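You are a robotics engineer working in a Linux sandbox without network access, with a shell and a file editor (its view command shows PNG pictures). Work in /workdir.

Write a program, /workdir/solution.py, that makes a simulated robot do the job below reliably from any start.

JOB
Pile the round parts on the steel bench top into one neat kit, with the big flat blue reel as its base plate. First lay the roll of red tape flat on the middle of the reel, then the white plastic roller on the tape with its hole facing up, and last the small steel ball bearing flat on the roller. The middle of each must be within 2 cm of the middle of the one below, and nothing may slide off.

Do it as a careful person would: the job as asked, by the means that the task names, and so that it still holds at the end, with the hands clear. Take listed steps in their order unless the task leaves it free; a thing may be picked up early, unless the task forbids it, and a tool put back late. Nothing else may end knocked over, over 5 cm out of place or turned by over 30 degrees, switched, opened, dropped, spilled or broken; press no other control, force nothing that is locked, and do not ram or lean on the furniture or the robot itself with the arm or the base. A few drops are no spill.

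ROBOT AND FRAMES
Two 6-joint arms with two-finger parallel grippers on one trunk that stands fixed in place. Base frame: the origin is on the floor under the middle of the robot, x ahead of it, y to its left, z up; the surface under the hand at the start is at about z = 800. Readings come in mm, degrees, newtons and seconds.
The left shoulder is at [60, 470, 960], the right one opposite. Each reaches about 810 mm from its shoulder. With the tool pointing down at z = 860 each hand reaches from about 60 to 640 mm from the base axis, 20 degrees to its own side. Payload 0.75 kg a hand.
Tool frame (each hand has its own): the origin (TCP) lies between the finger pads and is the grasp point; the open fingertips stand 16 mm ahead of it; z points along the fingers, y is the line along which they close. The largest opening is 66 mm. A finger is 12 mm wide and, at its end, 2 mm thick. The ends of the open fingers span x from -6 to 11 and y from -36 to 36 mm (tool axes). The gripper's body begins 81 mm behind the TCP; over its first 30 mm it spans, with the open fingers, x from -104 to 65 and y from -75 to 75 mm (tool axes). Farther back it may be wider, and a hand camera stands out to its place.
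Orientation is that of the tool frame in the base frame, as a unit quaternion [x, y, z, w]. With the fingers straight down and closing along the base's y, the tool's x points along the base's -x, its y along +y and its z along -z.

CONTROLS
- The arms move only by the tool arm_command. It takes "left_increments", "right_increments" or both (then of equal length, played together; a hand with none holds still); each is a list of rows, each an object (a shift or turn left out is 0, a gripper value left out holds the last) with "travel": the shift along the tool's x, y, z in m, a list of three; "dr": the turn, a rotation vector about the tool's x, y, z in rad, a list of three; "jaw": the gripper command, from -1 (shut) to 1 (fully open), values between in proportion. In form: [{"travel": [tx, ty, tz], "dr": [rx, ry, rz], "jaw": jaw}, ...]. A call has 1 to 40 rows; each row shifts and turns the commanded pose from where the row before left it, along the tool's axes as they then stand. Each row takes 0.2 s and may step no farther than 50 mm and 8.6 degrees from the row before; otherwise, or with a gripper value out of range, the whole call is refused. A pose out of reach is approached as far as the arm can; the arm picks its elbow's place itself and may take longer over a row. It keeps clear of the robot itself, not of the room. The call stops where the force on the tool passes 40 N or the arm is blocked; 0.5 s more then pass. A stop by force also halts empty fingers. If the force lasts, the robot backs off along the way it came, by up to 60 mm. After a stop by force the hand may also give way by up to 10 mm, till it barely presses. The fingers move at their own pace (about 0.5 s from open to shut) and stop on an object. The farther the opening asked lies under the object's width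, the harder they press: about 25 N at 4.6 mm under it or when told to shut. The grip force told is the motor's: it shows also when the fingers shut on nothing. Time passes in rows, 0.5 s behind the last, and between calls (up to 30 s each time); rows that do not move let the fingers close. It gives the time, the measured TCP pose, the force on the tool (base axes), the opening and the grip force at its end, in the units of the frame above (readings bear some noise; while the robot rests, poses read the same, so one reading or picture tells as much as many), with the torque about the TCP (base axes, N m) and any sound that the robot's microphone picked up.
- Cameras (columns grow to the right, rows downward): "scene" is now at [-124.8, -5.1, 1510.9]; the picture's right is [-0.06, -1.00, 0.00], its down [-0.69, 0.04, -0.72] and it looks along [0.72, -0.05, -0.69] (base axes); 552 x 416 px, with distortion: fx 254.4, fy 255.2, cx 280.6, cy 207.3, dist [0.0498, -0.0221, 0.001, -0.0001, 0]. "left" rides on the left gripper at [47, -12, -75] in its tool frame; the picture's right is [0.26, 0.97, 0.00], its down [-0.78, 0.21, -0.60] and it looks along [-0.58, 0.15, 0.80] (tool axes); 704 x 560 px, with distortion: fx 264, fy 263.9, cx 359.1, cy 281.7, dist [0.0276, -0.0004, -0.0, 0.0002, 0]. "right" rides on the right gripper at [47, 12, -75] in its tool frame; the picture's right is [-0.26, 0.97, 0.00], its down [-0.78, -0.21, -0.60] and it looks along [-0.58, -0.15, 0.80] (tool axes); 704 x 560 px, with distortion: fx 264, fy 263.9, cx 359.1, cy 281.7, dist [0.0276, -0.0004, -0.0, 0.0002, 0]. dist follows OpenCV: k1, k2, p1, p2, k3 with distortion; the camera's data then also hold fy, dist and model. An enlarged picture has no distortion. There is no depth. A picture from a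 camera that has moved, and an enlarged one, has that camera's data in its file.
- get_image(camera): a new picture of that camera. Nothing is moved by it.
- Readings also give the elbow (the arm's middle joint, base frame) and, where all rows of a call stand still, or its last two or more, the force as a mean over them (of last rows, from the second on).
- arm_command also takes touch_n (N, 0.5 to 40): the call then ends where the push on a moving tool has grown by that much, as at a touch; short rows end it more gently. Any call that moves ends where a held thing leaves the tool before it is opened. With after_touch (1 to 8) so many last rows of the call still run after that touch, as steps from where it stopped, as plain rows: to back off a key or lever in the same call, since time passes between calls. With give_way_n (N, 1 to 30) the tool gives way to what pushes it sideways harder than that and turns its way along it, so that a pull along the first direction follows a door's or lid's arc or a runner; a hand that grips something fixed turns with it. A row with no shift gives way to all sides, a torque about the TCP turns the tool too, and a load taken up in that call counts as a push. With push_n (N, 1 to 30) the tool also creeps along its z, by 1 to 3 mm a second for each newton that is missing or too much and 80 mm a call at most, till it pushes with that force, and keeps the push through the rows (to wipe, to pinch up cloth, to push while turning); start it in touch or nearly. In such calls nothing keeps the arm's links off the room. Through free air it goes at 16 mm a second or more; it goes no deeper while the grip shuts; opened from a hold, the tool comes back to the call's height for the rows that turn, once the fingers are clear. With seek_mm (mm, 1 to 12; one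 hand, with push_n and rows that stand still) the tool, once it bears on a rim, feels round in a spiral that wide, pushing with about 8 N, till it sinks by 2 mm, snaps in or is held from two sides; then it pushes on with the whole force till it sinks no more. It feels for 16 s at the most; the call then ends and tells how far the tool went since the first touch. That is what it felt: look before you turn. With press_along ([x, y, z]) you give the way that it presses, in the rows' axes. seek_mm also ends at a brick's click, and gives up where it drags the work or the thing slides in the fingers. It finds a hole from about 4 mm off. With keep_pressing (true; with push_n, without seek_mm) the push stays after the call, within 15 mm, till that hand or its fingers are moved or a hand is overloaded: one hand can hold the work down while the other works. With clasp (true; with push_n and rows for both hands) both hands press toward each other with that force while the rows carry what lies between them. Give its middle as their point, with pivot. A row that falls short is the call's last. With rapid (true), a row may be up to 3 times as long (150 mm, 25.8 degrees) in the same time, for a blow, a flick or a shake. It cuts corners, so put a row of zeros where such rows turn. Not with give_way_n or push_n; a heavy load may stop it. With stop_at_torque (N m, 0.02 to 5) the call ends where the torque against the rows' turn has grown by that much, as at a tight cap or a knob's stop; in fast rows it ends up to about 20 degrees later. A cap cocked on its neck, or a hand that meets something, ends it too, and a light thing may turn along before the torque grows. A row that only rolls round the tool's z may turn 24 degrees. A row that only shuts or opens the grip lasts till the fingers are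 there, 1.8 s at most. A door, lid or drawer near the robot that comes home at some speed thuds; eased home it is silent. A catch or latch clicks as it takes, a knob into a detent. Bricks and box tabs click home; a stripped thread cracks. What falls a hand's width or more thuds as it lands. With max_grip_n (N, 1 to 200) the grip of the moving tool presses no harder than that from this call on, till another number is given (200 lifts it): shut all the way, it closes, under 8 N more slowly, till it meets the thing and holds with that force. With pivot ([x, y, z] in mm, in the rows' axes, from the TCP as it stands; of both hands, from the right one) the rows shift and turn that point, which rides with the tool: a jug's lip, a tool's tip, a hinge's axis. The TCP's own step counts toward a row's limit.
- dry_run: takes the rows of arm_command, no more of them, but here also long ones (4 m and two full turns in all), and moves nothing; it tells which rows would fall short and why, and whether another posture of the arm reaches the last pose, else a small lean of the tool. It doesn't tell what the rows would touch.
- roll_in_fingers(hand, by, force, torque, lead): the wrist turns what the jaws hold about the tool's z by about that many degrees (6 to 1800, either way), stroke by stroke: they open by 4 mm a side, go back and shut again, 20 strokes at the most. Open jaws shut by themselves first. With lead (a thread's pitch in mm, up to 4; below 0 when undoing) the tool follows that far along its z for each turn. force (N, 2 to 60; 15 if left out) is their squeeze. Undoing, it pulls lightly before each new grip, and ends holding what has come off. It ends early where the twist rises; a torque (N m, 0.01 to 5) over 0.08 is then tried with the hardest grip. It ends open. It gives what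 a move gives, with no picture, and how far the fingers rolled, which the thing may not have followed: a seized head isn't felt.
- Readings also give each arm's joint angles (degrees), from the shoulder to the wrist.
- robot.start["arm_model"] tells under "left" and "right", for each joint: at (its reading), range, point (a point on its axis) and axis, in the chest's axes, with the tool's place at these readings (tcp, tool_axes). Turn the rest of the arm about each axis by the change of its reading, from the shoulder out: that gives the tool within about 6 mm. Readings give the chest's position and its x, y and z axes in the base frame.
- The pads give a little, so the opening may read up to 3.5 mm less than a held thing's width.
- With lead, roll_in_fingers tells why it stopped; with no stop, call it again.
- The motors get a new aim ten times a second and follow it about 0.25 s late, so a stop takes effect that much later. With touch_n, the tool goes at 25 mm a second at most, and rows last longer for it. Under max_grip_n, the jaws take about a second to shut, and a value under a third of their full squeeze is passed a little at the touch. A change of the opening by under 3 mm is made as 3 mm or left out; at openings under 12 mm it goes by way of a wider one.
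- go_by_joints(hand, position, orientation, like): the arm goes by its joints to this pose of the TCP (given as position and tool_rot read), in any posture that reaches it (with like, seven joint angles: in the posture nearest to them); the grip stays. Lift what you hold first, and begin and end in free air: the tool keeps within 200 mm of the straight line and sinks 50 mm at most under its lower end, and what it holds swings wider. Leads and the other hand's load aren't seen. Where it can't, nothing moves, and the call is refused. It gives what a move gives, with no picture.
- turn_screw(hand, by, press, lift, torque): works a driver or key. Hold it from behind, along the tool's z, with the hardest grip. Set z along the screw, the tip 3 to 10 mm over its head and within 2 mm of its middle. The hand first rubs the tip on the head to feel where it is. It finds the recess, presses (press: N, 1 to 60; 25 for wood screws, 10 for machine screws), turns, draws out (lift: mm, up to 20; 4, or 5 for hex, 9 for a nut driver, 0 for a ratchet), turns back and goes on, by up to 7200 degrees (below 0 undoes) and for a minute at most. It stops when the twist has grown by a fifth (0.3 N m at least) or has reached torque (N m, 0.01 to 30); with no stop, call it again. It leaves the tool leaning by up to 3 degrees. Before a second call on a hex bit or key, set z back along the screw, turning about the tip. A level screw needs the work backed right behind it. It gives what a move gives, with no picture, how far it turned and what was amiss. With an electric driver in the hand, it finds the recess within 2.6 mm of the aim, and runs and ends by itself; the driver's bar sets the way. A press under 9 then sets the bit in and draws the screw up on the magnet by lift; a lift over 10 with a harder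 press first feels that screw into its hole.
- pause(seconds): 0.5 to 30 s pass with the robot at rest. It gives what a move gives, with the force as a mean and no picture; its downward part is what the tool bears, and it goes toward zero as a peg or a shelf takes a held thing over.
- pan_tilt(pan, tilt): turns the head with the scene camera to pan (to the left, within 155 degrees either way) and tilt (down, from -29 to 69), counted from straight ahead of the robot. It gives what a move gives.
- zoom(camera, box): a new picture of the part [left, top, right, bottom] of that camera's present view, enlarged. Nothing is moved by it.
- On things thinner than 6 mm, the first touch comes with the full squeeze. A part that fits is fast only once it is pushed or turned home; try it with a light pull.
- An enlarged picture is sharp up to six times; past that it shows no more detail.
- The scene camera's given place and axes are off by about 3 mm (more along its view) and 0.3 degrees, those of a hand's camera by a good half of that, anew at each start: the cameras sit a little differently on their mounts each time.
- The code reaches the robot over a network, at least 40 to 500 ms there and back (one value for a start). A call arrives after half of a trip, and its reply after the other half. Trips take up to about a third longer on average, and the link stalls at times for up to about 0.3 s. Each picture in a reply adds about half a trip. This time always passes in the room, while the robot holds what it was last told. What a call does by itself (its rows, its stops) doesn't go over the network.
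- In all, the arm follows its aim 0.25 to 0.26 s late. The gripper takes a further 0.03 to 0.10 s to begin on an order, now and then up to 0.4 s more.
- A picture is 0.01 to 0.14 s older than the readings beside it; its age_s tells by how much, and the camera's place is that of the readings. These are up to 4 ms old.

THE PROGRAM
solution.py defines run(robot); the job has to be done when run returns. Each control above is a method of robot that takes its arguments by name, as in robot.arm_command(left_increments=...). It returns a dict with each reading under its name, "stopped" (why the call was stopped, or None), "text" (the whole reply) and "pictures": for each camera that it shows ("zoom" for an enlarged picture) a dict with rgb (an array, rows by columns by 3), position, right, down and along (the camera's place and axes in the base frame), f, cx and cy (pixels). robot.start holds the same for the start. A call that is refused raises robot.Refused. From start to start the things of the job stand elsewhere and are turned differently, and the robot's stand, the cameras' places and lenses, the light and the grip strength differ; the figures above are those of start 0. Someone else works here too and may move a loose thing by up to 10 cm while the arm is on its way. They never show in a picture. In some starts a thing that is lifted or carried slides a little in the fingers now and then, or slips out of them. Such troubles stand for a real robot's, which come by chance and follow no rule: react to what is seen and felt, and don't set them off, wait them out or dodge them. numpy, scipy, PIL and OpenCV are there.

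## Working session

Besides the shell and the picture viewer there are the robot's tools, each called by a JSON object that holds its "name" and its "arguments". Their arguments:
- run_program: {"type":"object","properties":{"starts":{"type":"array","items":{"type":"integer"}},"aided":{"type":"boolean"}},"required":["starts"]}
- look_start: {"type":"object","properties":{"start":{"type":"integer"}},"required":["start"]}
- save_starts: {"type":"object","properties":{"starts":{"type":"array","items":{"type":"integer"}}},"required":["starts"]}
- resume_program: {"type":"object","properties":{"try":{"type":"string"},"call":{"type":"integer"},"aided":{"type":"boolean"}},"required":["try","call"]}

Start 0 reads:
t: 0.0
left_position: [332.1, 123.4, 1056.4]
left_tool_rot: [0.0, 1.0, 0.005, -0.004]
left_contact_force: [0.1, -0.3, 0.3]
left_wrist_torque: [0.07, 0.03, -0.02]
left_grip_width: 66.1
left_grasp_force: 0.1
left_joint angles: [51.8, 17.0, 0.0, 68.0, 0.1, 95.9, 51.7]
left_elbow: [148.9, 356.0, 1230.0]
right_position: [312.6, -731.4, 1018.6]
right_tool_rot: [0.0, 1.0, 0.011, -0.013]
right_contact_force: [0.2, -1.1, -0.3]
right_wrist_torque: [0.06, 0.04, 0.0]
right_grip_width: 66.1
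right_grasp_force: 0.1
right_joint angles: [-45.9, 2.6, 0.0, 94.8, -0.2, 84.6, -45.9]
right_elbow: [111.0, -522.1, 1257.0]
chest position: [0.1, -0.0, 960.0]
chest axes: [[1.0, 0.0, 0.0], [0.0, 1.0, 0.0], [0.0, 0.0, 1.0]]
head pan, tilt: [-3.6, 43.7]
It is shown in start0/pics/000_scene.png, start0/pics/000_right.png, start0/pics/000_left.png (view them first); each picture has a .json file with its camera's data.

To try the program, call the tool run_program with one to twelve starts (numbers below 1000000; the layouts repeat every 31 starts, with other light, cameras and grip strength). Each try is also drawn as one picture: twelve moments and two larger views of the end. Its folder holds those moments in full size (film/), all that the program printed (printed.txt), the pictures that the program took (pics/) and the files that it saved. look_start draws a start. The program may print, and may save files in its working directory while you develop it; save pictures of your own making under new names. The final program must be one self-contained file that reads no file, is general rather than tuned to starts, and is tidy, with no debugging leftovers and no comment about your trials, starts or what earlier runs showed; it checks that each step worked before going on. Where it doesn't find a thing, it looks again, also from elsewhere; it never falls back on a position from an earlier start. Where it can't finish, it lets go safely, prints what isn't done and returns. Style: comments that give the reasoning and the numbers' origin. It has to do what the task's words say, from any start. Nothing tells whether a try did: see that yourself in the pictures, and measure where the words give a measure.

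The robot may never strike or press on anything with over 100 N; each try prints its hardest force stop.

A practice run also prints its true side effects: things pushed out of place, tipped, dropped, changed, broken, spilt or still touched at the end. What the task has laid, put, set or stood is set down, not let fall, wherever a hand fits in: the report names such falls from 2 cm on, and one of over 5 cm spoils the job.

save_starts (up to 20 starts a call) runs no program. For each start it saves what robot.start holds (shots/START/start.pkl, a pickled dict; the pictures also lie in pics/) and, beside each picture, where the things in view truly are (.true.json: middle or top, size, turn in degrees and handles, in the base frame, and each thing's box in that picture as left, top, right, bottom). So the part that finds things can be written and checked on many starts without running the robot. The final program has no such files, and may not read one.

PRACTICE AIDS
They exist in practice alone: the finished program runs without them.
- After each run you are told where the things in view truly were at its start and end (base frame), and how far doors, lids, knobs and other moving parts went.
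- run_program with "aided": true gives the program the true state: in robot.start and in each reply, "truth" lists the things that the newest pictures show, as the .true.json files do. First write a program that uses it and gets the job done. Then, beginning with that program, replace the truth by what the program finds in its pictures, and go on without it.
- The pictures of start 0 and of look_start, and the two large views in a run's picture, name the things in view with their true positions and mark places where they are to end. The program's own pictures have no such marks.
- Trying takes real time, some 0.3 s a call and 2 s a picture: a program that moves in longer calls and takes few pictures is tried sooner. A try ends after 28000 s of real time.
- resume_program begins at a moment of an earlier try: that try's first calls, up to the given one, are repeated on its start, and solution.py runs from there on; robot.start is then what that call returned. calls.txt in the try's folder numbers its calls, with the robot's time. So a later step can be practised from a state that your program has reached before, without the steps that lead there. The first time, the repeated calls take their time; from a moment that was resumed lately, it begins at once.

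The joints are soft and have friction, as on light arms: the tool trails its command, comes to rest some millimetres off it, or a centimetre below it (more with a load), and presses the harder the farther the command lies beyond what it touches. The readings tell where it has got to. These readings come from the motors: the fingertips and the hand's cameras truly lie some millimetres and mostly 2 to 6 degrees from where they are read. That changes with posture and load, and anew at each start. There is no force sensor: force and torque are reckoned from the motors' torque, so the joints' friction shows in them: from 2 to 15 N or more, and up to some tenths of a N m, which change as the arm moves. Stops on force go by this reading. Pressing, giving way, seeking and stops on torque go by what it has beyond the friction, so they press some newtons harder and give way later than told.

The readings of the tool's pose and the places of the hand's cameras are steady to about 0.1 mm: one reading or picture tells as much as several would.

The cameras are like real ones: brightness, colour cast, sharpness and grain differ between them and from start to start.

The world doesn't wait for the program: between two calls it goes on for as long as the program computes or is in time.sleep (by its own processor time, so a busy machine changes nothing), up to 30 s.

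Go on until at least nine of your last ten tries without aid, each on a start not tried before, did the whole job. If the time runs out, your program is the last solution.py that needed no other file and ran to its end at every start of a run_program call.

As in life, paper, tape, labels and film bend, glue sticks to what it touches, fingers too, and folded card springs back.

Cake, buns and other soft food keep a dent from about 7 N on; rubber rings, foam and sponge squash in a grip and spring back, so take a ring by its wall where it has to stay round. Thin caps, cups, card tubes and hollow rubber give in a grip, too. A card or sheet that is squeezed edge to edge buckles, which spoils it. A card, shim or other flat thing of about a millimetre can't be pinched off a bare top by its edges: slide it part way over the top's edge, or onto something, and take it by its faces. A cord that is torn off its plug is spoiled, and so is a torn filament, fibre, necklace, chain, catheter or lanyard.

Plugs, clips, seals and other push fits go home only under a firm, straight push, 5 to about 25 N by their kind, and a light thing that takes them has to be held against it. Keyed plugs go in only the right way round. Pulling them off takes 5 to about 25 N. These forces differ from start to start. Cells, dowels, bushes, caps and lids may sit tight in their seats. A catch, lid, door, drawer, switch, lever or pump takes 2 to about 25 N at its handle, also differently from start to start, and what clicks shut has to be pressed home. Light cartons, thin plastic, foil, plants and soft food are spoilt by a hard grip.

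```bash
cd /workdir; ls -laR . | head -50; cat start0/pics/*.json; nproc; free -g; python3 -c "import cv2, scipy, numpy; print(cv2.__version__, scipy.__version__, numpy.__version__)"
```

```text
.:
total 16
drwxr-xr-x  4 agent agent 4096 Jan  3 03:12 .
drwxr-xr-x 22 root  root  4096 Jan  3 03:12 ..
drwxr-xr-x  2 agent agent 4096 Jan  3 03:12 pics
drwxr-xr-x  3 agent agent 4096 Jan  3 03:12 start0

./pics:
total 8
drwxr-xr-x 2 agent agent 4096 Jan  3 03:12 .
drwxr-xr-x 4 agent agent 4096 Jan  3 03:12 ..

./start0:
total 12
drwxr-xr-x 3 agent agent 4096 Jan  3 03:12 .
drwxr-xr-x 4 agent agent 4096 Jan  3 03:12 ..
drwxr-xr-x 2 agent agent 4096 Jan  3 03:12 pics

./start0/pics:
total 1416
drwxr-xr-x 2 agent agent   4096 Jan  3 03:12 .
drwxr-xr-x 3 agent agent   4096 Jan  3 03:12 ..
-rw-r--r-- 1 agent agent    270 Jan  1  1970 000_left.json
-rw-r--r-- 1 agent agent 485844 Jan  1  1970 000_left.png
-rw-r--r-- 1 agent agent    274 Jan  1  1970 000_right.json
-rw-r--r-- 1 agent agent 589440 Jan  1  1970 000_right.png
-rw-r--r-- 1 agent agent    273 Jan  1  1970 000_scene.json
-rw-r--r-- 1 agent agent 350340 Jan  1  1970 000_scene.png
{"position": [285.2, 109.4, 1132.8], "right": [-0.2557, 0.9667, 0.0122], "down": [0.78, 0.1988, 0.5934], "along": [0.5713, 0.1612, -0.8048], "f": 264.0, "cx": 359.1, "cy": 281.7, "fy": 263.9, "dist": [0.0276, -0.0004, -0.0, 0.0002, 0], "model": "radial", "age_s": 0.028}{"position": [268.0, -720.4, 1094.7], "right": [0.2557, 0.9666, 0.0165], "down": [0.7902, -0.2188, 0.5724], "along": [0.5569, -0.1333, -0.8198], "f": 264.0, "cx": 359.1, "cy": 281.7, "fy": 263.9, "dist": [0.0276, -0.0004, -0.0, 0.0002, 0], "model": "radial", "age_s": 0.051}{"position": [-124.8, -5.1, 1510.9], "right": [-0.063, -0.998, 0.0], "down": [-0.6892, 0.0435, -0.7233], "along":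 [0.7219, -0.0456, -0.6905], "f": 254.4, "cx": 280.6, "cy": 207.3, "fy": 255.2, "dist": [0.0498, -0.0221, 0.001, -0.0001, 0], "model": "radial", "age_s": 0.027}2
               total        used        free      shared  buff/cache   available
Mem:               3           0           3           0           0           3
Swap:              0           0           0
4.12.0 1.16.1 2.3.5
```

View /workdir/start0/pics/000_scene.png

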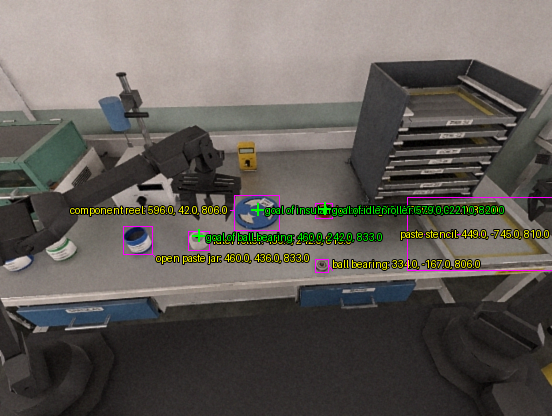

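View /workdir/start0/pics/000_left.png

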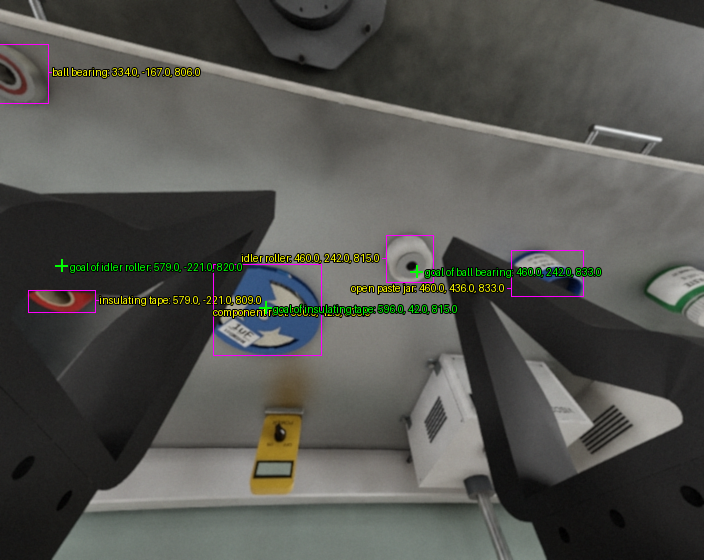

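View /workdir/start0/pics/000_right.png

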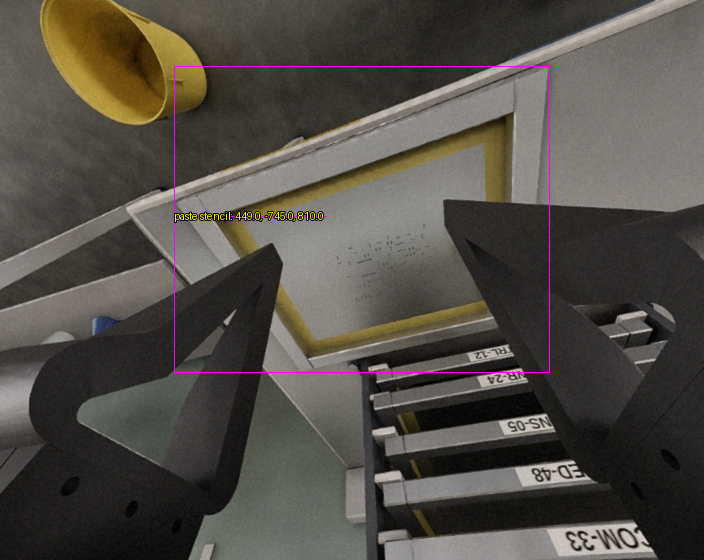

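{"name": "save_starts", "arguments": {"starts": [0,1,2,3,4,5,6,7,8,9,10,11,12,13,14,15,16,17,18,19]}}

```text
shots/0: start.pkl, pics/000_scene.true.json, pics/000_right.true.json, pics/000_left.true.json
shots/1: start.pkl, pics/000_scene.true.json, pics/000_right.true.json, pics/000_left.true.json
shots/2: start.pkl, pics/000_scene.true.json, pics/000_right.true.json, pics/000_left.true.json
shots/3: start.pkl, pics/000_scene.true.json, pics/000_right.true.json, pics/000_left.true.json
shots/4: start.pkl, pics/000_scene.true.json, pics/000_right.true.json, pics/000_left.true.json
shots/5: start.pkl, pics/000_scene.true.json, pics/000_right.true.json, pics/000_left.true.json
shots/6: start.pkl, pics/000_scene.true.json, pics/000_right.true.json, pics/000_left.true.json
shots/7: start.pkl, pics/000_scene.true.json, pics/000_right.true.json, pics/000_left.true.json
shots/8: start.pkl, pics/000_scene.true.json, pics/000_right.true.json, pics/000_left.true.json
shots/9: start.pkl, pics/000_scene.true.json, pics/000_right.true.json, pics/000_left.true.json
shots/10: start.pkl, pics/000_scene.true.json, pics/000_right.true.json, pics/000_left.true.json
shots/11: start.pkl, pics/000_scene.true.json, pics/000_right.true.json, pics/000_left.true.json
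shots/12: start.pkl, pics/000_scene.true.json, pics/000_right.true.json, pics/000_left.true.json
shots/13: start.pkl, pics/000_scene.true.json, pics/000_right.true.json, pics/000_left.true.json
shots/14: start.pkl, pics/000_scene.true.json, pics/000_right.true.json, pics/000_left.true.json
shots/15: start.pkl, pics/000_scene.true.json, pics/000_right.true.json, pics/000_left.true.json
shots/16: start.pkl, pics/000_scene.true.json, pics/000_right.true.json, pics/000_left.true.json
shots/17: start.pkl, pics/000_scene.true.json, pics/000_right.true.json, pics/000_left.true.json
shots/18: start.pkl, pics/000_scene.true.json, pics/000_right.true.json, pics/000_left.true.json
shots/19: start.pkl, pics/000_scene.true.json, pics/000_right.true.json, pics/000_left.true.json
```

{"name": "save_starts", "arguments": {"starts": [20,21,22,23,24,25,26,27,28,29,30]}}

```text
shots/20: start.pkl, pics/000_scene.true.json, pics/000_right.true.json, pics/000_left.true.json
shots/21: start.pkl, pics/000_scene.true.json, pics/000_right.true.json, pics/000_left.true.json
shots/22: start.pkl, pics/000_scene.true.json, pics/000_right.true.json, pics/000_left.true.json
shots/23: start.pkl, pics/000_scene.true.json, pics/000_right.true.json, pics/000_left.true.json
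shots/24: start.pkl, pics/000_scene.true.json, pics/000_right.true.json, pics/000_left.true.json
shots/25: start.pkl, pics/000_scene.true.json, pics/000_right.true.json, pics/000_left.true.json
shots/26: start.pkl, pics/000_scene.true.json, pics/000_right.true.json, pics/000_left.true.json
shots/27: start.pkl, pics/000_scene.true.json, pics/000_right.true.json, pics/000_left.true.json
shots/28: start.pkl, pics/000_scene.true.json, pics/000_right.true.json, pics/000_left.true.json
shots/29: start.pkl, pics/000_scene.true.json, pics/000_right.true.json, pics/000_left.true.json
shots/30: start.pkl, pics/000_scene.true.json, pics/000_right.true.json, pics/000_left.true.json
```

```bash
cd /workdir; ls shots/0 shots/0/pics; cat shots/0/pics/000_scene.true.json; echo; python3 -c "
import pickle
s=pickle.load(open('shots/0/start.pkl','rb'))
for k,v in s.items():
    if k=='pictures':
        for c,p in v.items(): print(c,{a:(b if a!='rgb' else b.shape) for a,b in p.items()})
    else: print(k,':',v)
"
```

```text
shots/0:
pics
start.pkl

shots/0/pics:
000_left.json
000_left.png
000_left.true.json
000_right.json
000_right.png
000_right.true.json
000_scene.json
000_scene.png
000_scene.true.json
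{"time_s": 0.0, "things": [{"name": "insulating tape", "centre": [579.0, -221.0, 809.0], "size": [62.0, 62.0, 19.0], "yaw": -83.0, "tilt": 0, "foot_top_z": [800.0, 819.0], "box": [315, 203, 332, 218]}, {"name": "component reel", "centre": [596.0, 42.0, 806.0], "size": [176.0, 176.0, 12.0], "yaw": 46.0, "tilt": 0, "foot_top_z": [800.0, 812.0], "box": [234, 195, 279, 230]}, {"name": "idler roller", "centre": [460.0, 242.0, 815.0], "size": [59.0, 59.0, 30.0], "yaw": 120.0, "tilt": 0, "foot_top_z": [800.0, 830.0], "box": [188, 231, 209, 250]}, {"name": "ball bearing", "centre": [334.0, -167.0, 806.0], "size": [40.0, 40.0, 12.0], "yaw": 147.0, "tilt": 0, "foot_top_z": [800.0, 812.0], "box": [315, 259, 328, 272]}, {"name": "paste stencil", "centre": [449.0, -745.0, 810.0], "size": [360.0, 300.0, 20.0], "yaw": 90.0, "tilt": 0, "foot_top_z": [800.0, 820.0], "box": [407, 197, 562, 270]}, {"name": "open paste jar", "centre": [460.0, 436.0, 833.0], "size": [66.0, 66.0, 66.0], "yaw": -90.0, "tilt": 0, "foot_top_z": [800.0, 866.0], "box": [123, 226, 152, 254]}]}
stopped : None
text : t: 0.0
left_position: [332.1, 123.4, 1056.4]
left_tool_rot: [0.0, 1.0, 0.005, -0.004]
left_contact_force: [0.1, -0.3, 0.3]
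left_wrist_torque: [0.07, 0.03, -0.02]
left_grip_width: 66.1
left_grasp_force: 0.1
left_joint angles: [51.8, 17.0, 0.0, 68.0, 0.1, 95.9, 51.7]
left_elbow: [148.9, 356.0, 1230.0]
right_position: [312.6, -731.4, 1018.6]
right_tool_rot: [0.0, 1.0, 0.011, -0.013]
right_contact_force: [0.2, -1.1, -0.3]
right_wrist_torque: [0.06, 0.04, 0.0]
right_grip_width: 66.1
right_grasp_force: 0.1
right_joint angles: [-45.9, 2.6, 0.0, 94.8, -0.2, 84.6, -45.9]
right_elbow: [111.0, -522.1, 1257.0]
chest position: [0.1, -0.0, 960.0]
chest axes: [[1.0, 0.0, 0.0], [0.0, 1.0, 0.0], [0.0, 0.0, 1.0]]
head pan, tilt: [-3.6, 43.7]
t : 0.0
left_position : [332.1, 123.4, 1056.4]
left_tool_rot : [0.0, 1.0, 0.005, -0.004]
left_contact_force : [0.1, -0.3, 0.3]
left_wrist_torque : [0.07, 0.03, -0.02]
left_grip_width : 66.1
left_grasp_force : 0.1
left_joint angles : [51.8, 17.0, 0.0, 68.0, 0.1, 95.9, 51.7]
left_elbow : [148.9, 356.0, 1230.0]
right_position : [312.6, -731.4, 1018.6]
right_tool_rot : [0.0, 1.0, 0.011, -0.013]
right_contact_force : [0.2, -1.1, -0.3]
right_wrist_torque : [0.06, 0.04, 0.0]
right_grip_width : 66.1
right_grasp_force : 0.1
right_joint angles : [-45.9, 2.6, 0.0, 94.8, -0.2, 84.6, -45.9]
right_elbow : [111.0, -522.1, 1257.0]
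chest position : [0.1, -0.0, 960.0]
chest axes : [[1.0, 0.0, 0.0], [0.0, 1.0, 0.0], [0.0, 0.0, 1.0]]
head pan, tilt : [-3.6, 43.7]
scene {'position': array([-124.8,   -5.1, 1510.9]), 'right': array([-0.063, -0.998,  0.   ]), 'down': array([-0.6892,  0.0435, -0.7233]), 'along': array([ 0.7219, -0.0456, -0.6905]), 'f': 254.4, 'cx': 280.6, 'cy': 207.3, 'fy': 255.2, 'dist': array([ 0.0498, -0.0221,  0.001 , -0.0001,  0.    ]), 'model': 'radial', 'age_s': 0.027, 'rgb': (416, 552, 3)}
right {'position': array([ 268. , -720.4, 1094.7]), 'right': array([0.2557, 0.9666, 0.0165]), 'down': array([ 0.7902, -0.2188,  0.5724]), 'along': array([ 0.5569, -0.1333, -0.8198]), 'f': 264.0, 'cx': 359.1, 'cy': 281.7, 'fy': 263.9, 'dist': array([ 0.0276, -0.0004, -0.    ,  0.0002,  0.    ]), 'model': 'radial', 'age_s': 0.051, 'rgb': (560, 704, 3)}
left {'position': array([ 285.2,  109.4, 1132.8]), 'right': array([-0.2557,  0.9667,  0.0122]), 'down': array([0.78  , 0.1988, 0.5934]), 'along': array([ 0.5713,  0.1612, -0.8048]), 'f': 264.0, 'cx': 359.1, 'cy': 281.7, 'fy': 263.9, 'dist': array([ 0.0276, -0.0004, -0.    ,  0.0002,  0.    ]), 'model': 'radial', 'age_s': 0.028, 'rgb': (560, 704, 3)}
arm_model : {'left': {'at': [51.82, 16.98, 0.0, 67.95, 0.08, 95.88, 51.75], 'range': [[-175.0, 175.0], [-104.0, 70.0], [0.0, 0.0], [2.0, 178.0], [-175.0, 175.0], [-105.0, 126.0], [-175.0, 175.0]], 'point': [[60.0, 470.0, -48.1], [60.0, 470.0, 0.0], [60.0, 470.0, 0.0], [149.4, 356.3, 269.5], [272.5, 199.7, 287.2], [334.1, 121.4, 296.0], [333.0, 122.5, 191.3]], 'axis': [[0.0, 0.0, -1.0], [0.7861, 0.6181, 0.0], [0.0, 0.0, 0.0], [0.7861, 0.6181, 0.0], [-0.6157, 0.783, -0.0882], [0.7862, 0.618, -0.0014], [0.0099, -0.0104, 0.9999]], 'slides': [False, False, False, False, False, False, False], 'tcp': [332.2, 123.5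, 96.3], 'tool_axes': [[-1.0, 0.0005, 0.0091], [0.0006, 0.9999, 0.0104], [-0.0091, 0.0104, -0.9999]]}, 'right': {'at': [-45.85, 2.6, 0.0, 94.8, -0.21, 84.64, -45.88], 'range': [[-175.0, 175.0], [-104.0, 70.0], [0.0, 0.0], [2.0, 178.0], [-175.0, 175.0], [-105.0, 126.0], [-175.0, 175.0]], 'point': [[60.0, -470.0, -48.0], [60.0, -470.0, 0.0], [60.0, -470.0, 0.0], [110.9, -522.5, 297.0], [249.1, -664.8, 271.2], [318.1, -735.9, 258.3], [315.3, -733.5, 153.6]], 'axis': [[0.0, 0.0, 1.0], [0.7176, 0.6965, 0.0], [0.0, 0.0, 0.0], [0.7176, 0.6965, 0.0], [0.6907, -0.7116, -0.1289], [0.7172, 0.6968, -0.0036], [-0.0275, 0.0231, -0.9994]], 'slides': [False, False, False, False, False, False, False], 'tcp': [312.7, -731.3, 58.7], 'tool_axes': [[-0.9996, -0.0003, 0.0267], [0.0003, 0.9997, 0.0231], [-0.0267, 0.0231, -0.9994]]}}
```

```bash
cd /workdir; python3 -c "
import pickle, json
for i in range(31):
    s=pickle.load(open(f'shots/{i}/start.pkl','rb'))
    th={}
    for c in ['scene','left','right']:
        for t in json.load(open(f'shots/{i}/pics/000_{c}.true.json'))['things']: th.setdefault(t['name'],t)
    print(i, 'L',s['left_position'],'R',s['right_position'], s['head pan, tilt'], s['pictures']['scene']['position'], s['chest position'])
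    print('   ', ' | '.join(f\"{n.split()[-1]} {[int(x) for x in t['centre']]} {[int(x) for x in t['size']]} t{t['tilt']}\" for n,t in th.items()))
"
python3 -c "
import cv2, numpy as np
ims=[cv2.imread(f'/workdir/shots/{i}/pics/000_scene.png') for i in range(31)]
for k in range(0,31,9):
    sub=ims[k:k+9]
    while len(sub)<9: sub.append(np.zeros_like(ims[0]))
    cv2.imwrite(f'/tmp/m{k}.png', np.vstack([np.hstack(sub[r*3:r*3+3]) for r in range(3)]))
"
```

```text
0 L [332.1, 123.4, 1056.4] R [312.6, -731.4, 1018.6] [-3.6, 43.7] [-124.8   -5.1 1510.9] [0.1, -0.0, 960.0]
    tape [579, -221, 809] [62, 62, 19] t0 | reel [596, 42, 806] [176, 176, 12] t0 | roller [460, 242, 815] [59, 59, 30] t0 | bearing [334, -167, 806] [40, 40, 12] t0 | stencil [449, -745, 810] [360, 300, 20] t0 | jar [460, 436, 833] [66, 66, 66] t0
1 L [352.3, 34.7, 978.4] R [368.4, -261.2, 1040.3] [1.3, 45.9] [-126.4    1.9 1507.8] [-0.1, 0.1, 960.1]Traceback (most recent call last):
  File "<string>", line 9, in <module>
    print('   ', ' | '.join(f"{n.split()[-1]} {[int(x) for x in t['centre']]} {[int(x) for x in t['size']]} t{t['tilt']}" for n,t in th.items()))
                 ~~~~~~~~~~^^^^^^^^^^^^^^^^^^^^^^^^^^^^^^^^^^^^^^^^^^^^^^^^^^^^^^^^^^^^^^^^^^^^^^^^^^^^^^^^^^^^^^^^^^^^^^^^^^^^^^^^^^^^^^^^^^^^^
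  File "<string>", line 9, in <genexpr>
    print('   ', ' | '.join(f"{n.split()[-1]} {[int(x) for x in t['centre']]} {[int(x) for x in t['size']]} t{t['tilt']}" for n,t in th.items()))
                                                                                                ~^^^^^^^^
KeyError: 'size'
```

View /tmp/m0.png

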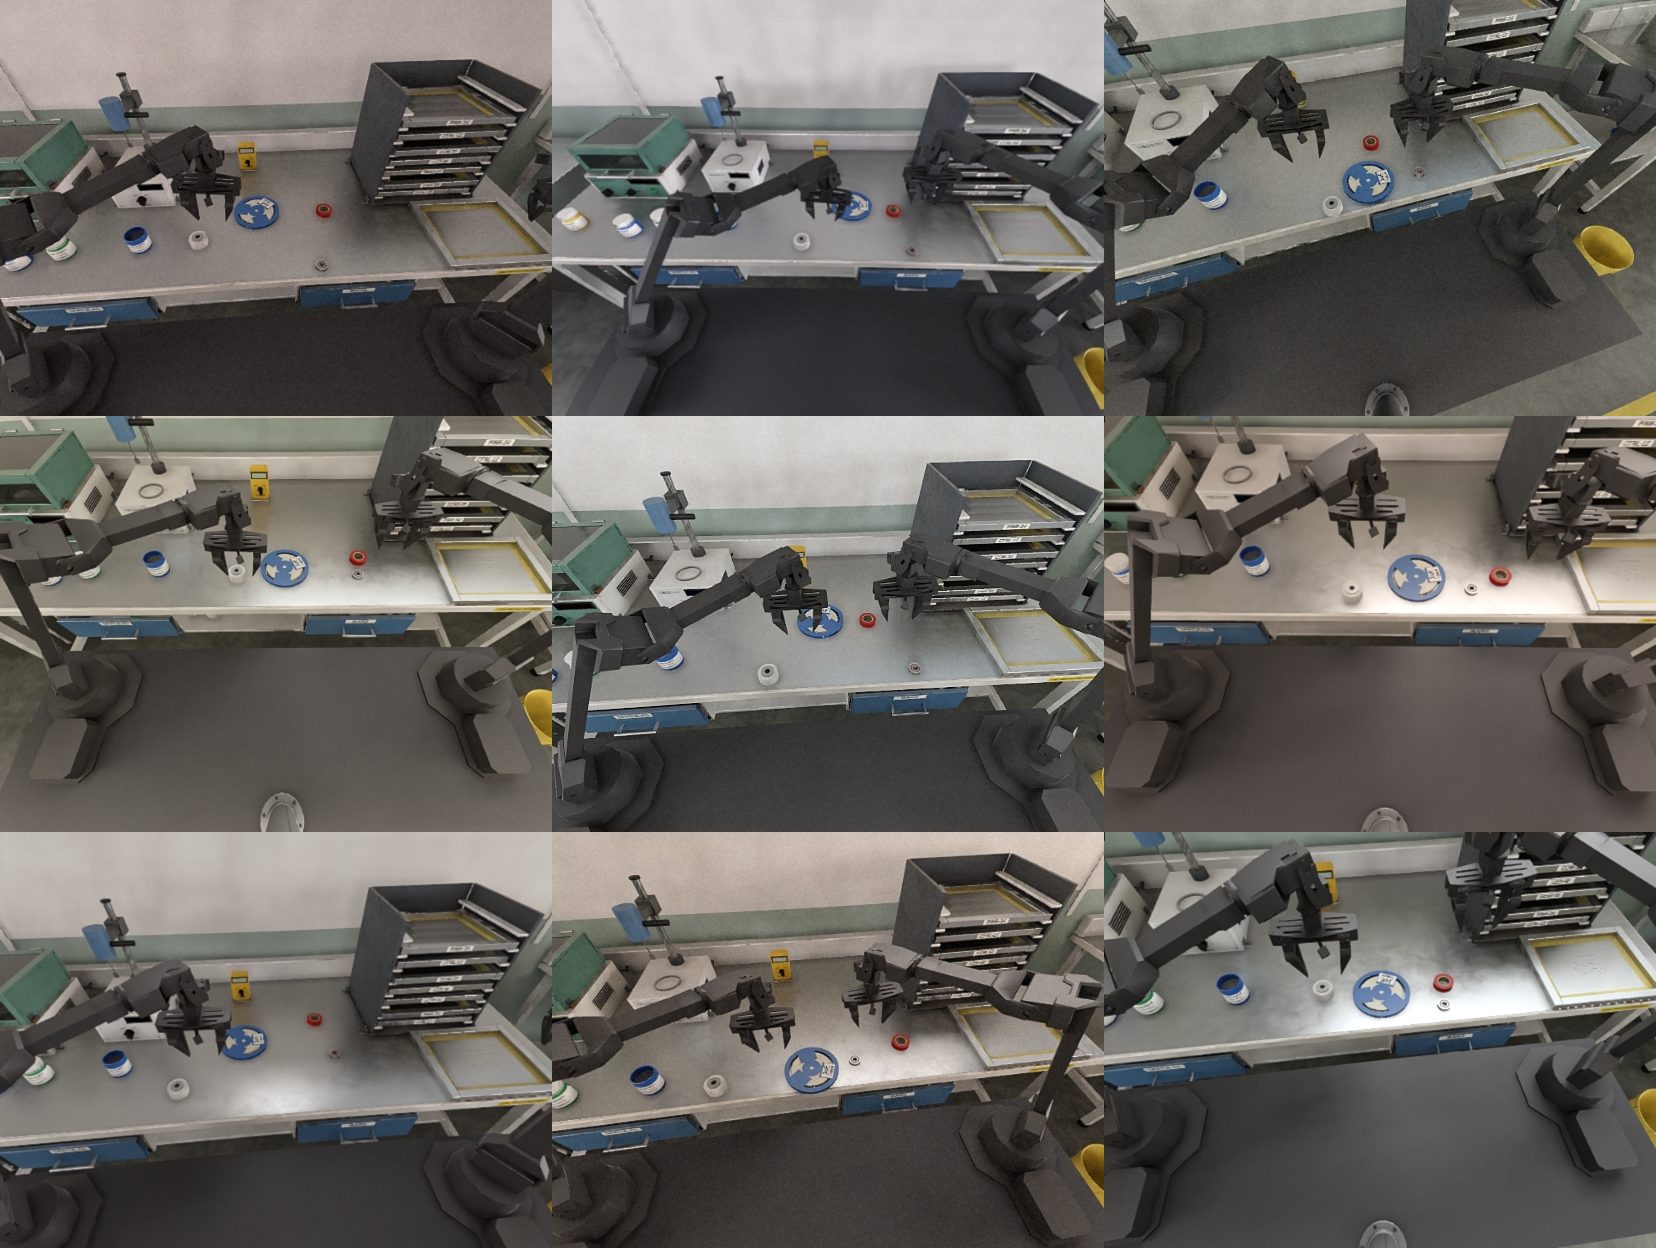

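```bash
cd /workdir; python3 -c "
import pickle, json
for i in range(31):
    s=pickle.load(open(f'shots/{i}/start.pkl','rb'))
    th={}
    for c in ['scene','left','right']:
        for t in json.load(open(f'shots/{i}/pics/000_{c}.true.json'))['things']: th.setdefault(t['name'],t)
    print(i, 'L',s['left_position'],'R',s['right_position'], s['head pan, tilt'], s['pictures']['scene']['position'])
    print('   ', ' | '.join(f\"{n.split()[-1]} {[int(x) for x in t.get('centre',[])]} {[int(x) for x in t.get('size',[])]}\" + (' TILT' if t.get('tilt') else '') + (f' y{t.get(\"yaw\")}' if 'stencil' in n else '') for n,t in th.items()))
"; cat shots/1/pics/000_scene.true.json
```

```text
0 L [332.1, 123.4, 1056.4] R [312.6, -731.4, 1018.6] [-3.6, 43.7] [-124.8   -5.1 1510.9]
    tape [579, -221, 809] [62, 62, 19] | reel [596, 42, 806] [176, 176, 12] | roller [460, 242, 815] [59, 59, 30] | bearing [334, -167, 806] [40, 40, 12] | stencil [449, -745, 810] [360, 300, 20] y90.0 | jar [460, 436, 833] [66, 66, 66]
1 L [352.3, 34.7, 978.4] R [368.4, -261.2, 1040.3] [1.3, 45.9] [-126.4    1.9 1507.8]
    tape [538, -249, 809] [62, 62, 19] | reel [573, -70, 806] [176, 176, 12] | roller [367, 129, 815] [59, 59, 30] | bearing [339, -283, 806] [40, 40, 12] | drawer [479, -300, 633] [] | bar [373, -209, 612] [160, 22, 15] | jar [460, 442, 833] [66, 66, 66]
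2 L [352.0, 37.7, 1024.0] R [334.3, -251.4, 1018.0] [-16.7, 57.8] [-140.8  -19.8 1492.1]
    tape [567, -171, 809] [62, 62, 19] | reel [394, -115, 806] [176, 176, 12] | roller [322, 21, 815] [59, 59, 30] | bearing [381, -297, 806] [40, 40, 12] | jar [460, 377, 833] [66, 66, 66] | bar [373, -209, 612] [160, 22, 15] | drawer [479, -300, 633] []
3 L [339.3, 101.3, 980.9] R [395.0, -303.0, 1020.1] [-0.7, 58.7] [-1.3890e+02 -8.0000e-01  1.4911e+03]
    tape [558, -295, 809] [62, 62, 19] | reel [516, -19, 806] [176, 176, 12] | roller [479, 151, 815] [59, 59, 30] | bearing [478, -281, 806] [40, 40, 12] | jar [510, 434, 833] [66, 66, 66] | drawer [529, -300, 633] [] | bar [421, -390, 612] [160, 22, 15]
4 L [350.7, 49.9, 1014.4] R [357.8, -216.4, 1032.3] [-3.8, 45.8] [-126.5   -5.4 1508. ]
    tape [564, -187, 809] [62, 62, 19] | reel [581, -8, 806] [176, 176, 12] | roller [343, 162, 815] [59, 59, 30] | bearing [339, -303, 806] [40, 40, 12] | bar [373, -209, 612] [160, 22, 15] | drawer [479, -300, 633] []
5 L [351.1, 48.5, 1026.9] R [334.8, -361.1, 1004.6] [0.7, 59.7] [-1.3990e+02  8.0000e-01  1.4899e+03]
    tape [425, -347, 809] [62, 62, 19] | reel [425, -93, 806] [176, 176, 12] | roller [362, 98, 815] [59, 59, 30] | bearing [380, -255, 806] [40, 40, 12] | bar [371, -390, 612] [160, 22, 15] | drawer [479, -300, 633] [] | jar [460, 397, 833] [66, 66, 66] | stencil [449, -745, 810] [360, 300, 20] y90.0
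6 L [326.7, 138.6, 1063.1] R [311.0, -733.3, 1038.5] [-4.7, 43.5] [-124.7   -6.8 1511.2]
    tape [711, -219, 809] [62, 62, 19] | reel [610, 69, 806] [176, 176, 12] | roller [405, 269, 815] [59, 59, 30] | bearing [518, -256, 806] [40, 40, 12] | stencil [449, -745, 810] [360, 300, 20] y90.0
7 L [340.9, 96.1, 980.2] R [375.6, -182.9, 1000.8] [-7.9, 48.2] [-129.2  -10.8 1504.6]
    tape [442, -328, 809] [62, 62, 19] | reel [373, -8, 806] [176, 176, 12] | roller [345, 287, 815] [59, 59, 30] | bearing [389, -154, 806] [40, 40, 12] | bar [373, -209, 612] [160, 22, 15] | drawer [479, -300, 633] [] | jar [381, 480, 833] [66, 66, 66]
8 L [284.3, 58.5, 1066.4] R [329.4, -257.7, 1107.0] [-7.2, 60.2] [-141.    -8.4 1489.3]
    tape [432, -267, 809] [62, 62, 19] | reel [418, -70, 806] [176, 176, 12] | roller [441, 105, 815] [59, 59, 30] | bearing [351, -252, 806] [40, 40, 12] | jar [460, 363, 833] [66, 66, 66]
9 L [283.9, 62.4, 1044.8] R [362.1, -208.9, 1040.5] [-5.1, 51.0] [-131.2   -6.7 1500.9]
    tape [473, -346, 809] [62, 62, 19] | reel [390, -17, 806] [176, 176, 12] | roller [471, 199, 815] [59, 59, 30] | bearing [455, -224, 806] [40, 40, 12] | bar [373, -259, 612] [160, 22, 15] | drawer [479, -350, 633] [] | jar [386, 430, 833] [66, 66, 66]
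10 L [326.5, 137.4, 1005.0] R [315.7, -161.5, 1087.6] [8.6, 48.1] [-129.1   11.8 1504.7]
    tape [366, -185, 809] [62, 62, 19] | reel [575, -10, 806] [176, 176, 12] | roller [490, 281, 815] [59, 59, 30] | bearing [334, -81, 806] [40, 40, 12] | jar [460, 469, 833] [66, 66, 66]
11 L [349.5, 52.9, 979.9] R [298.5, -191.8, 1110.3] [1.3, 59.9] [-140.3    1.5 1489.6]
    tape [426, -264, 809] [62, 62, 19] | reel [453, -10, 806] [176, 176, 12] | roller [482, 136, 815] [59, 59, 30] | bearing [353, -163, 806] [40, 40, 12] | bar [373, -209, 612] [160, 22, 15]
12 L [289.6, 13.3, 1052.4] R [348.1, -368.5, 1060.1] [-17.3, 40.0] [-125.7  -25.3 1516.4]
    tape [624, -355, 809] [62, 62, 19] | reel [491, -144, 806] [176, 176, 12] | roller [501, 41, 815] [59, 59, 30] | bearing [323, -385, 806] [40, 40, 12] | jar [460, 301, 833] [66, 66, 66] | bar [371, -390, 612] [160, 22, 15]
13 L [350.9, 46.5, 1008.9] R [291.8, -201.5, 1106.8] [-2.0, 55.4] [-135.4   -2.4 1495.1]
    tape [635, -346, 809] [62, 62, 19] | reel [573, -112, 806] [176, 176, 12] | roller [366, 108, 815] [59, 59, 30] | bearing [391, -205, 806] [40, 40, 12] | jar [510, 400, 833] [66, 66, 66]
14 L [289.9, 16.0, 1034.2] R [416.4, -347.7, 1062.8] [-2.8, 46.9] [-127.3   -3.8 1506.4]
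    tape [585, -281, 809] [62, 62, 19] | reel [425, -81, 806] [176, 176, 12] | roller [489, 181, 815] [59, 59, 30] | bearing [466, -389, 806] [40, 40, 12] | stencil [499, -695, 810] [360, 300, 20] y90.0
15 L [388.0, 155.9, 980.7] R [313.0, -167.0, 1106.4] [-8.1, 37.4] [-121.2  -12.2 1520.1]
    tape [544, -239, 809] [62, 62, 19] | reel [614, -31, 806] [176, 176, 12] | roller [613, 263, 815] [59, 59, 30] | bearing [454, -183, 806] [40, 40, 12] | jar [535, 480, 833] [66, 66, 66] | switch [646, 480, 846] []
16 L [338.5, 103.7, 980.7] R [353.5, -223.4, 1028.9] [7.7, 55.3] [-135.9    9.5 1495.2]
    tape [490, -278, 809] [62, 62, 19] | reel [549, 65, 806] [176, 176, 12] | roller [515, 233, 815] [59, 59, 30] | bearing [406, -202, 806] [40, 40, 12] | bar [423, -159, 612] [160, 22, 15] | jar [510, 459, 833] [66, 66, 66] | drawer [529, -250, 633] []
17 L [340.2, 99.8, 980.1] R [283.3, -756.7, 1017.2] [4.0, 47.8] [-128.3    5.4 1505.1]
    tape [667, -215, 809] [62, 62, 19] | reel [510, -55, 806] [176, 176, 12] | roller [562, 135, 815] [59, 59, 30] | bearing [484, -230, 806] [40, 40, 12] | stencil [499, -745, 810] [360, 300, 20] y90.0 | jar [510, 427, 833] [66, 66, 66]
18 L [365.2, 203.6, 1003.8] R [329.2, -130.2, 1020.0] [18.5, 45.5] [-130.2   25.6 1508.4]
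    tape [515, -177, 809] [62, 62, 19] | reel [434, 82, 806] [176, 176, 12] | roller [483, 389, 815] [59, 59, 30] | bearing [368, -207, 806] [40, 40, 12] | jar [460, 566, 833] [66, 66, 66] | bar [373, -209, 612] [160, 22, 15] | switch [646, 480, 846] [] | drawer [479, -300, 633] []
19 L [288.7, 32.5, 1054.5] R [291.1, -346.3, 1014.0] [-6.2, 53.5] [-133.8   -8.  1497.5]
    tape [501, -414, 809] [62, 62, 19] | reel [597, -96, 806] [176, 176, 12] | roller [507, 129, 815] [59, 59, 30] | bearing [352, -373, 806] [40, 40, 12] | bar [371, -390, 612] [160, 22, 15] | drawer [479, -300, 633] []
20 L [342.2, 91.4, 1019.5] R [411.9, -342.0, 1018.3] [-10.3, 48.6] [-130.   -13.9 1504. ]
    tape [557, -331, 809] [62, 62, 19] | reel [436, 7, 806] [176, 176, 12] | roller [375, 204, 815] [59, 59, 30] | bearing [364, -220, 806] [40, 40, 12] | drawer [479, -250, 633] [] | bar [371, -340, 612] [160, 22, 15] | stencil [750, -571, 1040] [360, 300, 20] y-90.0 | jar [460, 438, 833] [66, 66, 66]
21 L [354.9, -8.7, 981.9] R [337.6, -461.9, 1047.2] [-19.9, 40.6] [-127.5  -28.9 1515.5]
    tape [456, -367, 809] [62, 62, 19] | reel [522, -148, 806] [176, 176, 12] | roller [461, 79, 815] [59, 59, 30] | bearing [376, -409, 806] [40, 40, 12] | stencil [449, -695, 810] [360, 300, 20] y90.0 | bar [373, -159, 612] [160, 22, 15] | jar [460, 340, 833] [66, 66, 66] | drawer [479, -250, 633] []
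22 L [348.0, 66.8, 1022.7] R [334.1, -250.6, 1108.4] [10.5, 51.1] [-132.2   13.9 1500.7]
    tape [491, -284, 809] [62, 62, 19] | reel [610, -109, 806] [176, 176, 12] | roller [413, 145, 815] [59, 59, 30] | bearing [392, -279, 806] [40, 40, 12] | jar [460, 376, 833] [66, 66, 66]
23 L [323.9, 144.0, 1017.1] R [323.3, -143.5, 1064.8] [6.9, 40.0] [-122.7   10.3 1516.3]
    tape [471, -209, 809] [62, 62, 19] | reel [524, -7, 806] [176, 176, 12] | roller [340, 178, 815] [59, 59, 30] | bearing [333, -65, 806] [40, 40, 12] | jar [460, 447, 833] [66, 66, 66]
24 L [354.2, -5.2, 978.3] R [344.4, -281.5, 1074.1] [-16.5, 52.5] [-135.5  -21.3 1498.9]
    tape [630, -353, 809] [62, 62, 19] | reel [510, -97, 806] [176, 176, 12] | roller [403, 77, 815] [59, 59, 30] | bearing [318, -252, 806] [40, 40, 12] | jar [460, 372, 833] [66, 66, 66] | bar [373, -209, 612] [160, 22, 15]
25 L [328.4, 132.1, 1003.1] R [315.6, -730.1, 1040.6] [-1.0, 38.4] [-1.2100e+02 -1.5000e+00  1.5187e+03]
    tape [616, -276, 809] [62, 62, 19] | reel [471, 77, 806] [176, 176, 12] | roller [423, 255, 815] [59, 59, 30] | bearing [440, -147, 806] [40, 40, 12] | stencil [499, -745, 810] [360, 300, 20] y90.0
26 L [344.8, 79.6, 980.2] R [433.9, -300.6, 1006.0] [-26.6, 57.5] [-145.   -31.1 1492.4]
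    tape [469, -184, 809] [62, 62, 19] | reel [539, -8, 806] [176, 176, 12] | roller [340, 112, 815] [59, 59, 30] | bearing [325, -296, 806] [40, 40, 12] | drawer [479, -300, 633] [] | jar [460, 418, 833] [66, 66, 66] | bar [373, -209, 612] [160, 22, 15]
27 L [353.8, 0.6, 978.8] R [320.6, -312.8, 1018.7] [-14.4, 53.5] [-135.7  -18.2 1497.5]
    tape [613, -264, 809] [62, 62, 19] | reel [365, -124, 806] [176, 176, 12] | roller [350, 23, 815] [59, 59, 30] | bearing [363, -361, 806] [40, 40, 12] | bar [373, -259, 612] [160, 22, 15] | drawer [479, -350, 633] [] | jar [460, 393, 833] [66, 66, 66]
28 L [322.9, 146.5, 1035.3] R [326.0, -719.5, 1054.6] [-3.9, 38.0] [-120.9   -6.  1519.3]
    tape [476, -241, 809] [62, 62, 19] | reel [500, 64, 806] [176, 176, 12] | roller [424, 250, 815] [59, 59, 30] | bearing [397, -85, 806] [40, 40, 12] | stencil [449, -695, 810] [360, 300, 20] y90.0 | jar [433, 530, 833] [66, 66, 66]
29 L [348.5, 62.5, 979.4] R [395.2, -308.6, 1069.0] [-1.2, 45.2] [-125.9   -1.7 1508.7]
    tape [670, -271, 809] [62, 62, 19] | reel [426, -67, 806] [176, 176, 12] | roller [457, 131, 815] [59, 59, 30] | bearing [457, -353, 806] [40, 40, 12] | jar [510, 412, 833] [66, 66, 66]
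30 L [375.7, 184.0, 1017.5] R [369.9, -194.6, 1026.2] [-4.3, 39.0] [-121.6   -6.4 1517.8]
    tape [439, -252, 809] [62, 62, 19] | reel [512, 96, 806] [176, 176, 12] | roller [547, 303, 815] [59, 59, 30] | bearing [449, -146, 806] [40, 40, 12] | jar [508, 480, 833] [66, 66, 66] | bar [373, -209, 612] [160, 22, 15] | drawer [479, -300, 633] [] | switch [646, 480, 846] []
{"time_s": 0.0, "things": [{"name": "insulating tape", "centre": [538.0, -249.0, 809.0], "size": [62.0, 62.0, 19.0], "yaw": -165.0, "tilt": 0, "foot_top_z": [800.0, 819.0], "box": [333, 204, 349, 218]}, {"name": "component reel", "centre": [573.0, -70.0, 806.0], "size": [176.0, 176.0, 12.0], "yaw": -6.0, "tilt": 0, "foot_top_z": [800.0, 812.0], "box": [280, 191, 320, 221]}, {"name": "idler roller", "centre": [367.0, 129.0, 815.0], "size": [59.0, 59.0, 30.0], "yaw": 126.0, "tilt": 0, "foot_top_z": [800.0, 830.0], "box": [242, 233, 258, 251]}, {"name": "ball bearing", "centre": [339.0, -283.0, 806.0], "size": [40.0, 40.0, 12.0], "yaw": -27.0, "tilt": 0, "foot_top_z": [800.0, 812.0], "box": [354, 246, 366, 256]}, {"name": "bars drawer", "centre": [479.0, -300.0, 633.0], "handles": [[265.0, -300.0, 646.0]], "moves": "slides", "axis": [-1.0, 0.0, 0.0], "now": 0.0, "shut_open": [0.0, 363.0], "box": [307, 267, 412, 291]}, {"name": "solder bar", "centre": [373.0, -209.0, 612.0], "size": [160.0, 22.0, 15.0], "yaw": -87.0, "tilt": 0, "foot_top_z": [605.0, 620.0], "box": [312, 267, 349, 269]}, {"name": "solder bar", "centre": [371.0, -390.0, 612.0], "size": [160.0, 22.0, 15.0], "yaw": -88.0, "tilt": 0, "foot_top_z": [605.0, 620.0], "box": [352, 268, 391, 270]}, {"name": "open paste jar", "centre": [460.0, 442.0, 833.0], "size": [66.0, 66.0, 66.0], "yaw": -90.0, "tilt": 0, "foot_top_z": [800.0, 866.0], "box": [164, 211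, 185, 231]}]}
```

```bash
cd /workdir; mkdir -p dev; cat > dev/base.py <<'EOF'
import numpy as np, pickle, cv2
from scipy.spatial.transform import Rotation as Rot
SH={'left':np.array([60.,470,960]),'right':np.array([60.,-470,960])}
def pose(r,h): return np.array(r[h+'_position'],float), Rot.from_quat(r[h+'_tool_rot']).as_matrix()
def toolR(h,p,tilt,yaw=0):
    d=np.array(p[:2])-SH[h][:2]; a=np.arctan2(d[1],d[0])+np.radians(yaw)
    R0=np.diag([-1.,1,-1])
    return Rot.from_euler('z',a).as_matrix()@Rot.from_euler('y',-np.radians(tilt)).as_matrix()@R0
def rows(p0,R0,p1,R1,step=30,ang=6,jaw=None):
    rv=Rot.from_matrix(R0.T@R1).as_rotvec()
    n=int(max(1,np.ceil(np.linalg.norm(p1-p0)/step),np.ceil(np.degrees(np.linalg.norm(rv))/ang)))
    out=[];R=R0
    for i in range(n):
        d={'travel':list(map(float,R.T@(p1-p0)/n/1000)),'dr':list(map(float,rv/n))}
        if jaw is not None: d['jaw']=jaw
        out.append(d); R=R@Rot.from_rotvec(rv/n).as_matrix()
    return out
EOF
cat dev/base.py > solution.py; cat >> solution.py <<'EOF'
def run(robot):
    s=robot.start
    T={t['name']:t for t in s['truth']} if isinstance(s['truth'],list) else s['truth']
    print(type(s['truth']), s['truth'])
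    r=s
    def go(h,p,tilt,**k):
        nonlocal r
        p=np.array(p,float);R1=toolR(h,p,tilt)
        p0,R0=pose(r,h)
        r=robot.arm_command(**{h+'_increments':rows(p0,R0,p,R1)},**k)
        q,R=pose(r,h)
        print(h,p,tilt,'err',(q-p).round(1),np.degrees(Rot.from_matrix(R@R1.T).as_rotvec()).round(1),r['stopped'],r[h+'_contact_force'],r[h+'_joint angles'],list(r['pictures']))
    go('left',[350,400,1050],0)
    print(r['text'])
    for i in range(3):
        r=robot.arm_command(left_increments=[{}]); print(r['left_position'],r['t'])
    for i in range(5):
        r=robot.arm_command(left_increments=[{'travel':[0.002,0,0]}]); print(r['left_position'],r['t'])
    r=robot.get_image(camera='scene')
    print(r['text'])
    for b in ([295,185,387,254],[210,178,302,247],[155,205,247,274],[275,230,367,299]):
        z=robot.zoom(camera='scene',box=b); print({k:(v if k!='rgb' else v.shape) for k,v in z['pictures']['zoom'].items()})
    go('right',[330,-450,1020],0)
    go('right',[480,-270,950],30)
    go('right',[550,-235,860],30)
    r2=robot.get_image(camera='right')
    r2=robot.get_image(camera='scene')
    z=robot.zoom(camera='right',box=[250,180,470,355]); print({k:(v if k!='rgb' else v.shape) for k,v in z['pictures']['zoom'].items()})
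    go('right',[334,-167,900],30)
    go('right',[320,-180,840],30)
    r2=robot.get_image(camera='right')
    z=robot.zoom(camera='right',box=[250,180,470,355])
    go('left',[440,255,900],30)
    go('left',[440,255,865],30)
    r2=robot.get_image(camera='left')
    z=robot.zoom(camera='left',box=[250,180,470,355])
    go('left',[570,60,900],35)
    r2=robot.get_image(camera='left')
    r2=robot.get_image(camera='scene')
    z=robot.zoom(camera='scene',box=[170,120,330,240])
EOF
```

```text
(no output)
```

{"name": "run_program", "arguments": {"starts": [0], "aided": true}}

```text
start 0: the program crashed; ended at 14 s after 14 calls; force stops 0; side effects: none; picture: runs/003_start0/film.png
truly, at the start (base frame, mm): insulating tape middle [579.0, -221.0, 809.0], turned -83.0 degrees; component reel middle [596.0, 42.0, 806.0], turned 46.0 degrees; idler roller middle [460.0, 242.0, 815.0], turned 120.0 degrees; ball bearing middle [334.0, -167.0, 806.0], turned 147.0 degrees; paste stencil middle [449.0, -745.0, 810.0], turned 90.0 degrees; open paste jar middle [460.0, 436.0, 833.0], turned -90.0 degrees
truly, at the end (base frame, mm): insulating tape middle [579.0, -221.0, 809.0], turned -83.0 degrees; component reel middle [596.0, 42.0, 806.0], turned 46.0 degrees; idler roller middle [460.0, 242.0, 815.0], turned 120.0 degrees; ball bearing middle [334.0, -167.0, 806.0], turned 147.0 degrees; paste stencil middle [449.0, -745.0, 810.0], turned 90.0 degrees; open paste jar middle [460.0, 436.0, 833.0], turned -90.0 degrees; lid middle [450.0, 676.0, 868.0], turned -80.0 degrees; solder paste jar middle [450.0, 676.0, 836.0], turned -80.0 degrees; viscometer power switch middle [646.0, 480.0, 846.0], turned to 0.0 degrees (shut 0.0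, open 90.0); viscometer spindle middle [740.0, 480.0, 1047.0], turned to 0.0 degrees (shut 0.0, open 360.0); lid middle [420.0, 796.0, 868.0], turned -105.0 degrees
truly, parts that move: viscometer power switch turns from 0 (shut) to 90 (open) degrees: 0 at the start, 0 to 0 on the way, 0 at the end; viscometer spindle turns from 0 (shut) to 360 (open) degrees: 0 at the start, 0 to 0 on the way, 0 at the end
_force: 0.1
left_joint angles: [13.3, -10.2, 0.0, 103.8, 0.7, 87.4, -0.3]
left_elbow: [65.1, 469.0, 1265.9]
right_position: [312.6, -731.4, 1018.6]
right_tool_rot: [0.0, 1.0, 0.012, -0.012]
right_contact_force: [1.7, -1.1, 1.9]
right_wrist_torque: [0.07, 0.17, -0.04]
right_grip_width: 66.1
right_grasp_force: 0.0
right_joint angles: [-45.9, 2.6, 0.0, 94.8, -0.1, 84.6, -46.0]
right_elbow: [111.0, -522.9, 1256.8]
left joints allow a turn about the tool's z of: [170.0, -170.0]
chest position: [0.1, -0.0, 960.0]
chest axes: [[1.0, 0.0, 0.0], [0.0, 1.0, 0.0], [0.0, 0.0, 1.0]]
head pan, tilt: [-3.6, 43.7]
[353.0, 399.5, 1047.2] 3.8
[353.0, 399.5, 1047.2] 4.8
[353.0, 399.5, 1047.2] 5.9
[350.8, 399.9, 1046.8] 7.0
[348.9, 400.7, 1046.6] 8.0
[346.7, 401.5, 1046.9] 9.1
[344.7, 401.9, 1046.3] 10.2
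[342.9, 402.3, 1046.8] 11.2
taken
{'position': array([-124.8,   -5.1, 1510.9]), 'right': array([-0.063, -0.998,  0.   ]), 'down': array([-0.6892,  0.0435, -0.7233]), 'along': array([ 0.7219, -0.0456, -0.6905]), 'f': 1539.7, 'cx': -87.2, 'cy': 135.3, 'age_s': 0.037, 'rgb': (417, 552, 3)}
{'position': array([-124.8,   -5.1, 1510.9]), 'right': array([-0.063, -0.998,  0.   ]), 'down': array([-0.6892,  0.0435, -0.7233]), 'along': array([ 0.7219, -0.0456, -0.6905]), 'f': 1531.7, 'cx': 423.2, 'cy': 177.3, 'age_s': 0.042, 'rgb': (417, 552, 3)}
{'position': array([-124.8,   -5.1, 1510.9]), 'right': array([-0.063, -0.998,  0.   ]), 'down': array([-0.6892,  0.0435, -0.7233]), 'along': array([ 0.7219, -0.0456, -0.6905]), 'f': 1546.6, 'cx': 755.1, 'cy': 14.6, 'age_s': 0.04, 'rgb': (417, 552, 3)}
{'position': array([-124.8,   -5.1, 1510.9]), 'right': array([-0.063, -0.998,  0.   ]), 'down': array([-0.6892,  0.0435, -0.7233]), 'along': array([ 0.7219, -0.0456, -0.6905]), 'f': 1534.4, 'cx': 33.8, 'cy': -133.1, 'age_s': 0.036, 'rgb': (417, 552, 3)}
Traceback (most recent call last):
  File "solution.py", line 40, in run
    go('right',[330,-450,1020],0)
    ~~^^^^^^^^^^^^^^^^^^^^^^^^^^^
  File "solution.py", line 26, in go
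    p0,R0=pose(r,h)
          ~~~~^^^^^
  File "solution.py", line 4, in pose
    def pose(r,h): return np.array(r[h+'_position'],float), Rot.from_quat(r[h+'_tool_rot']).as_matrix()
                                   ~^^^^^^^^^^^^^^^
KeyError: 'right_position'
```

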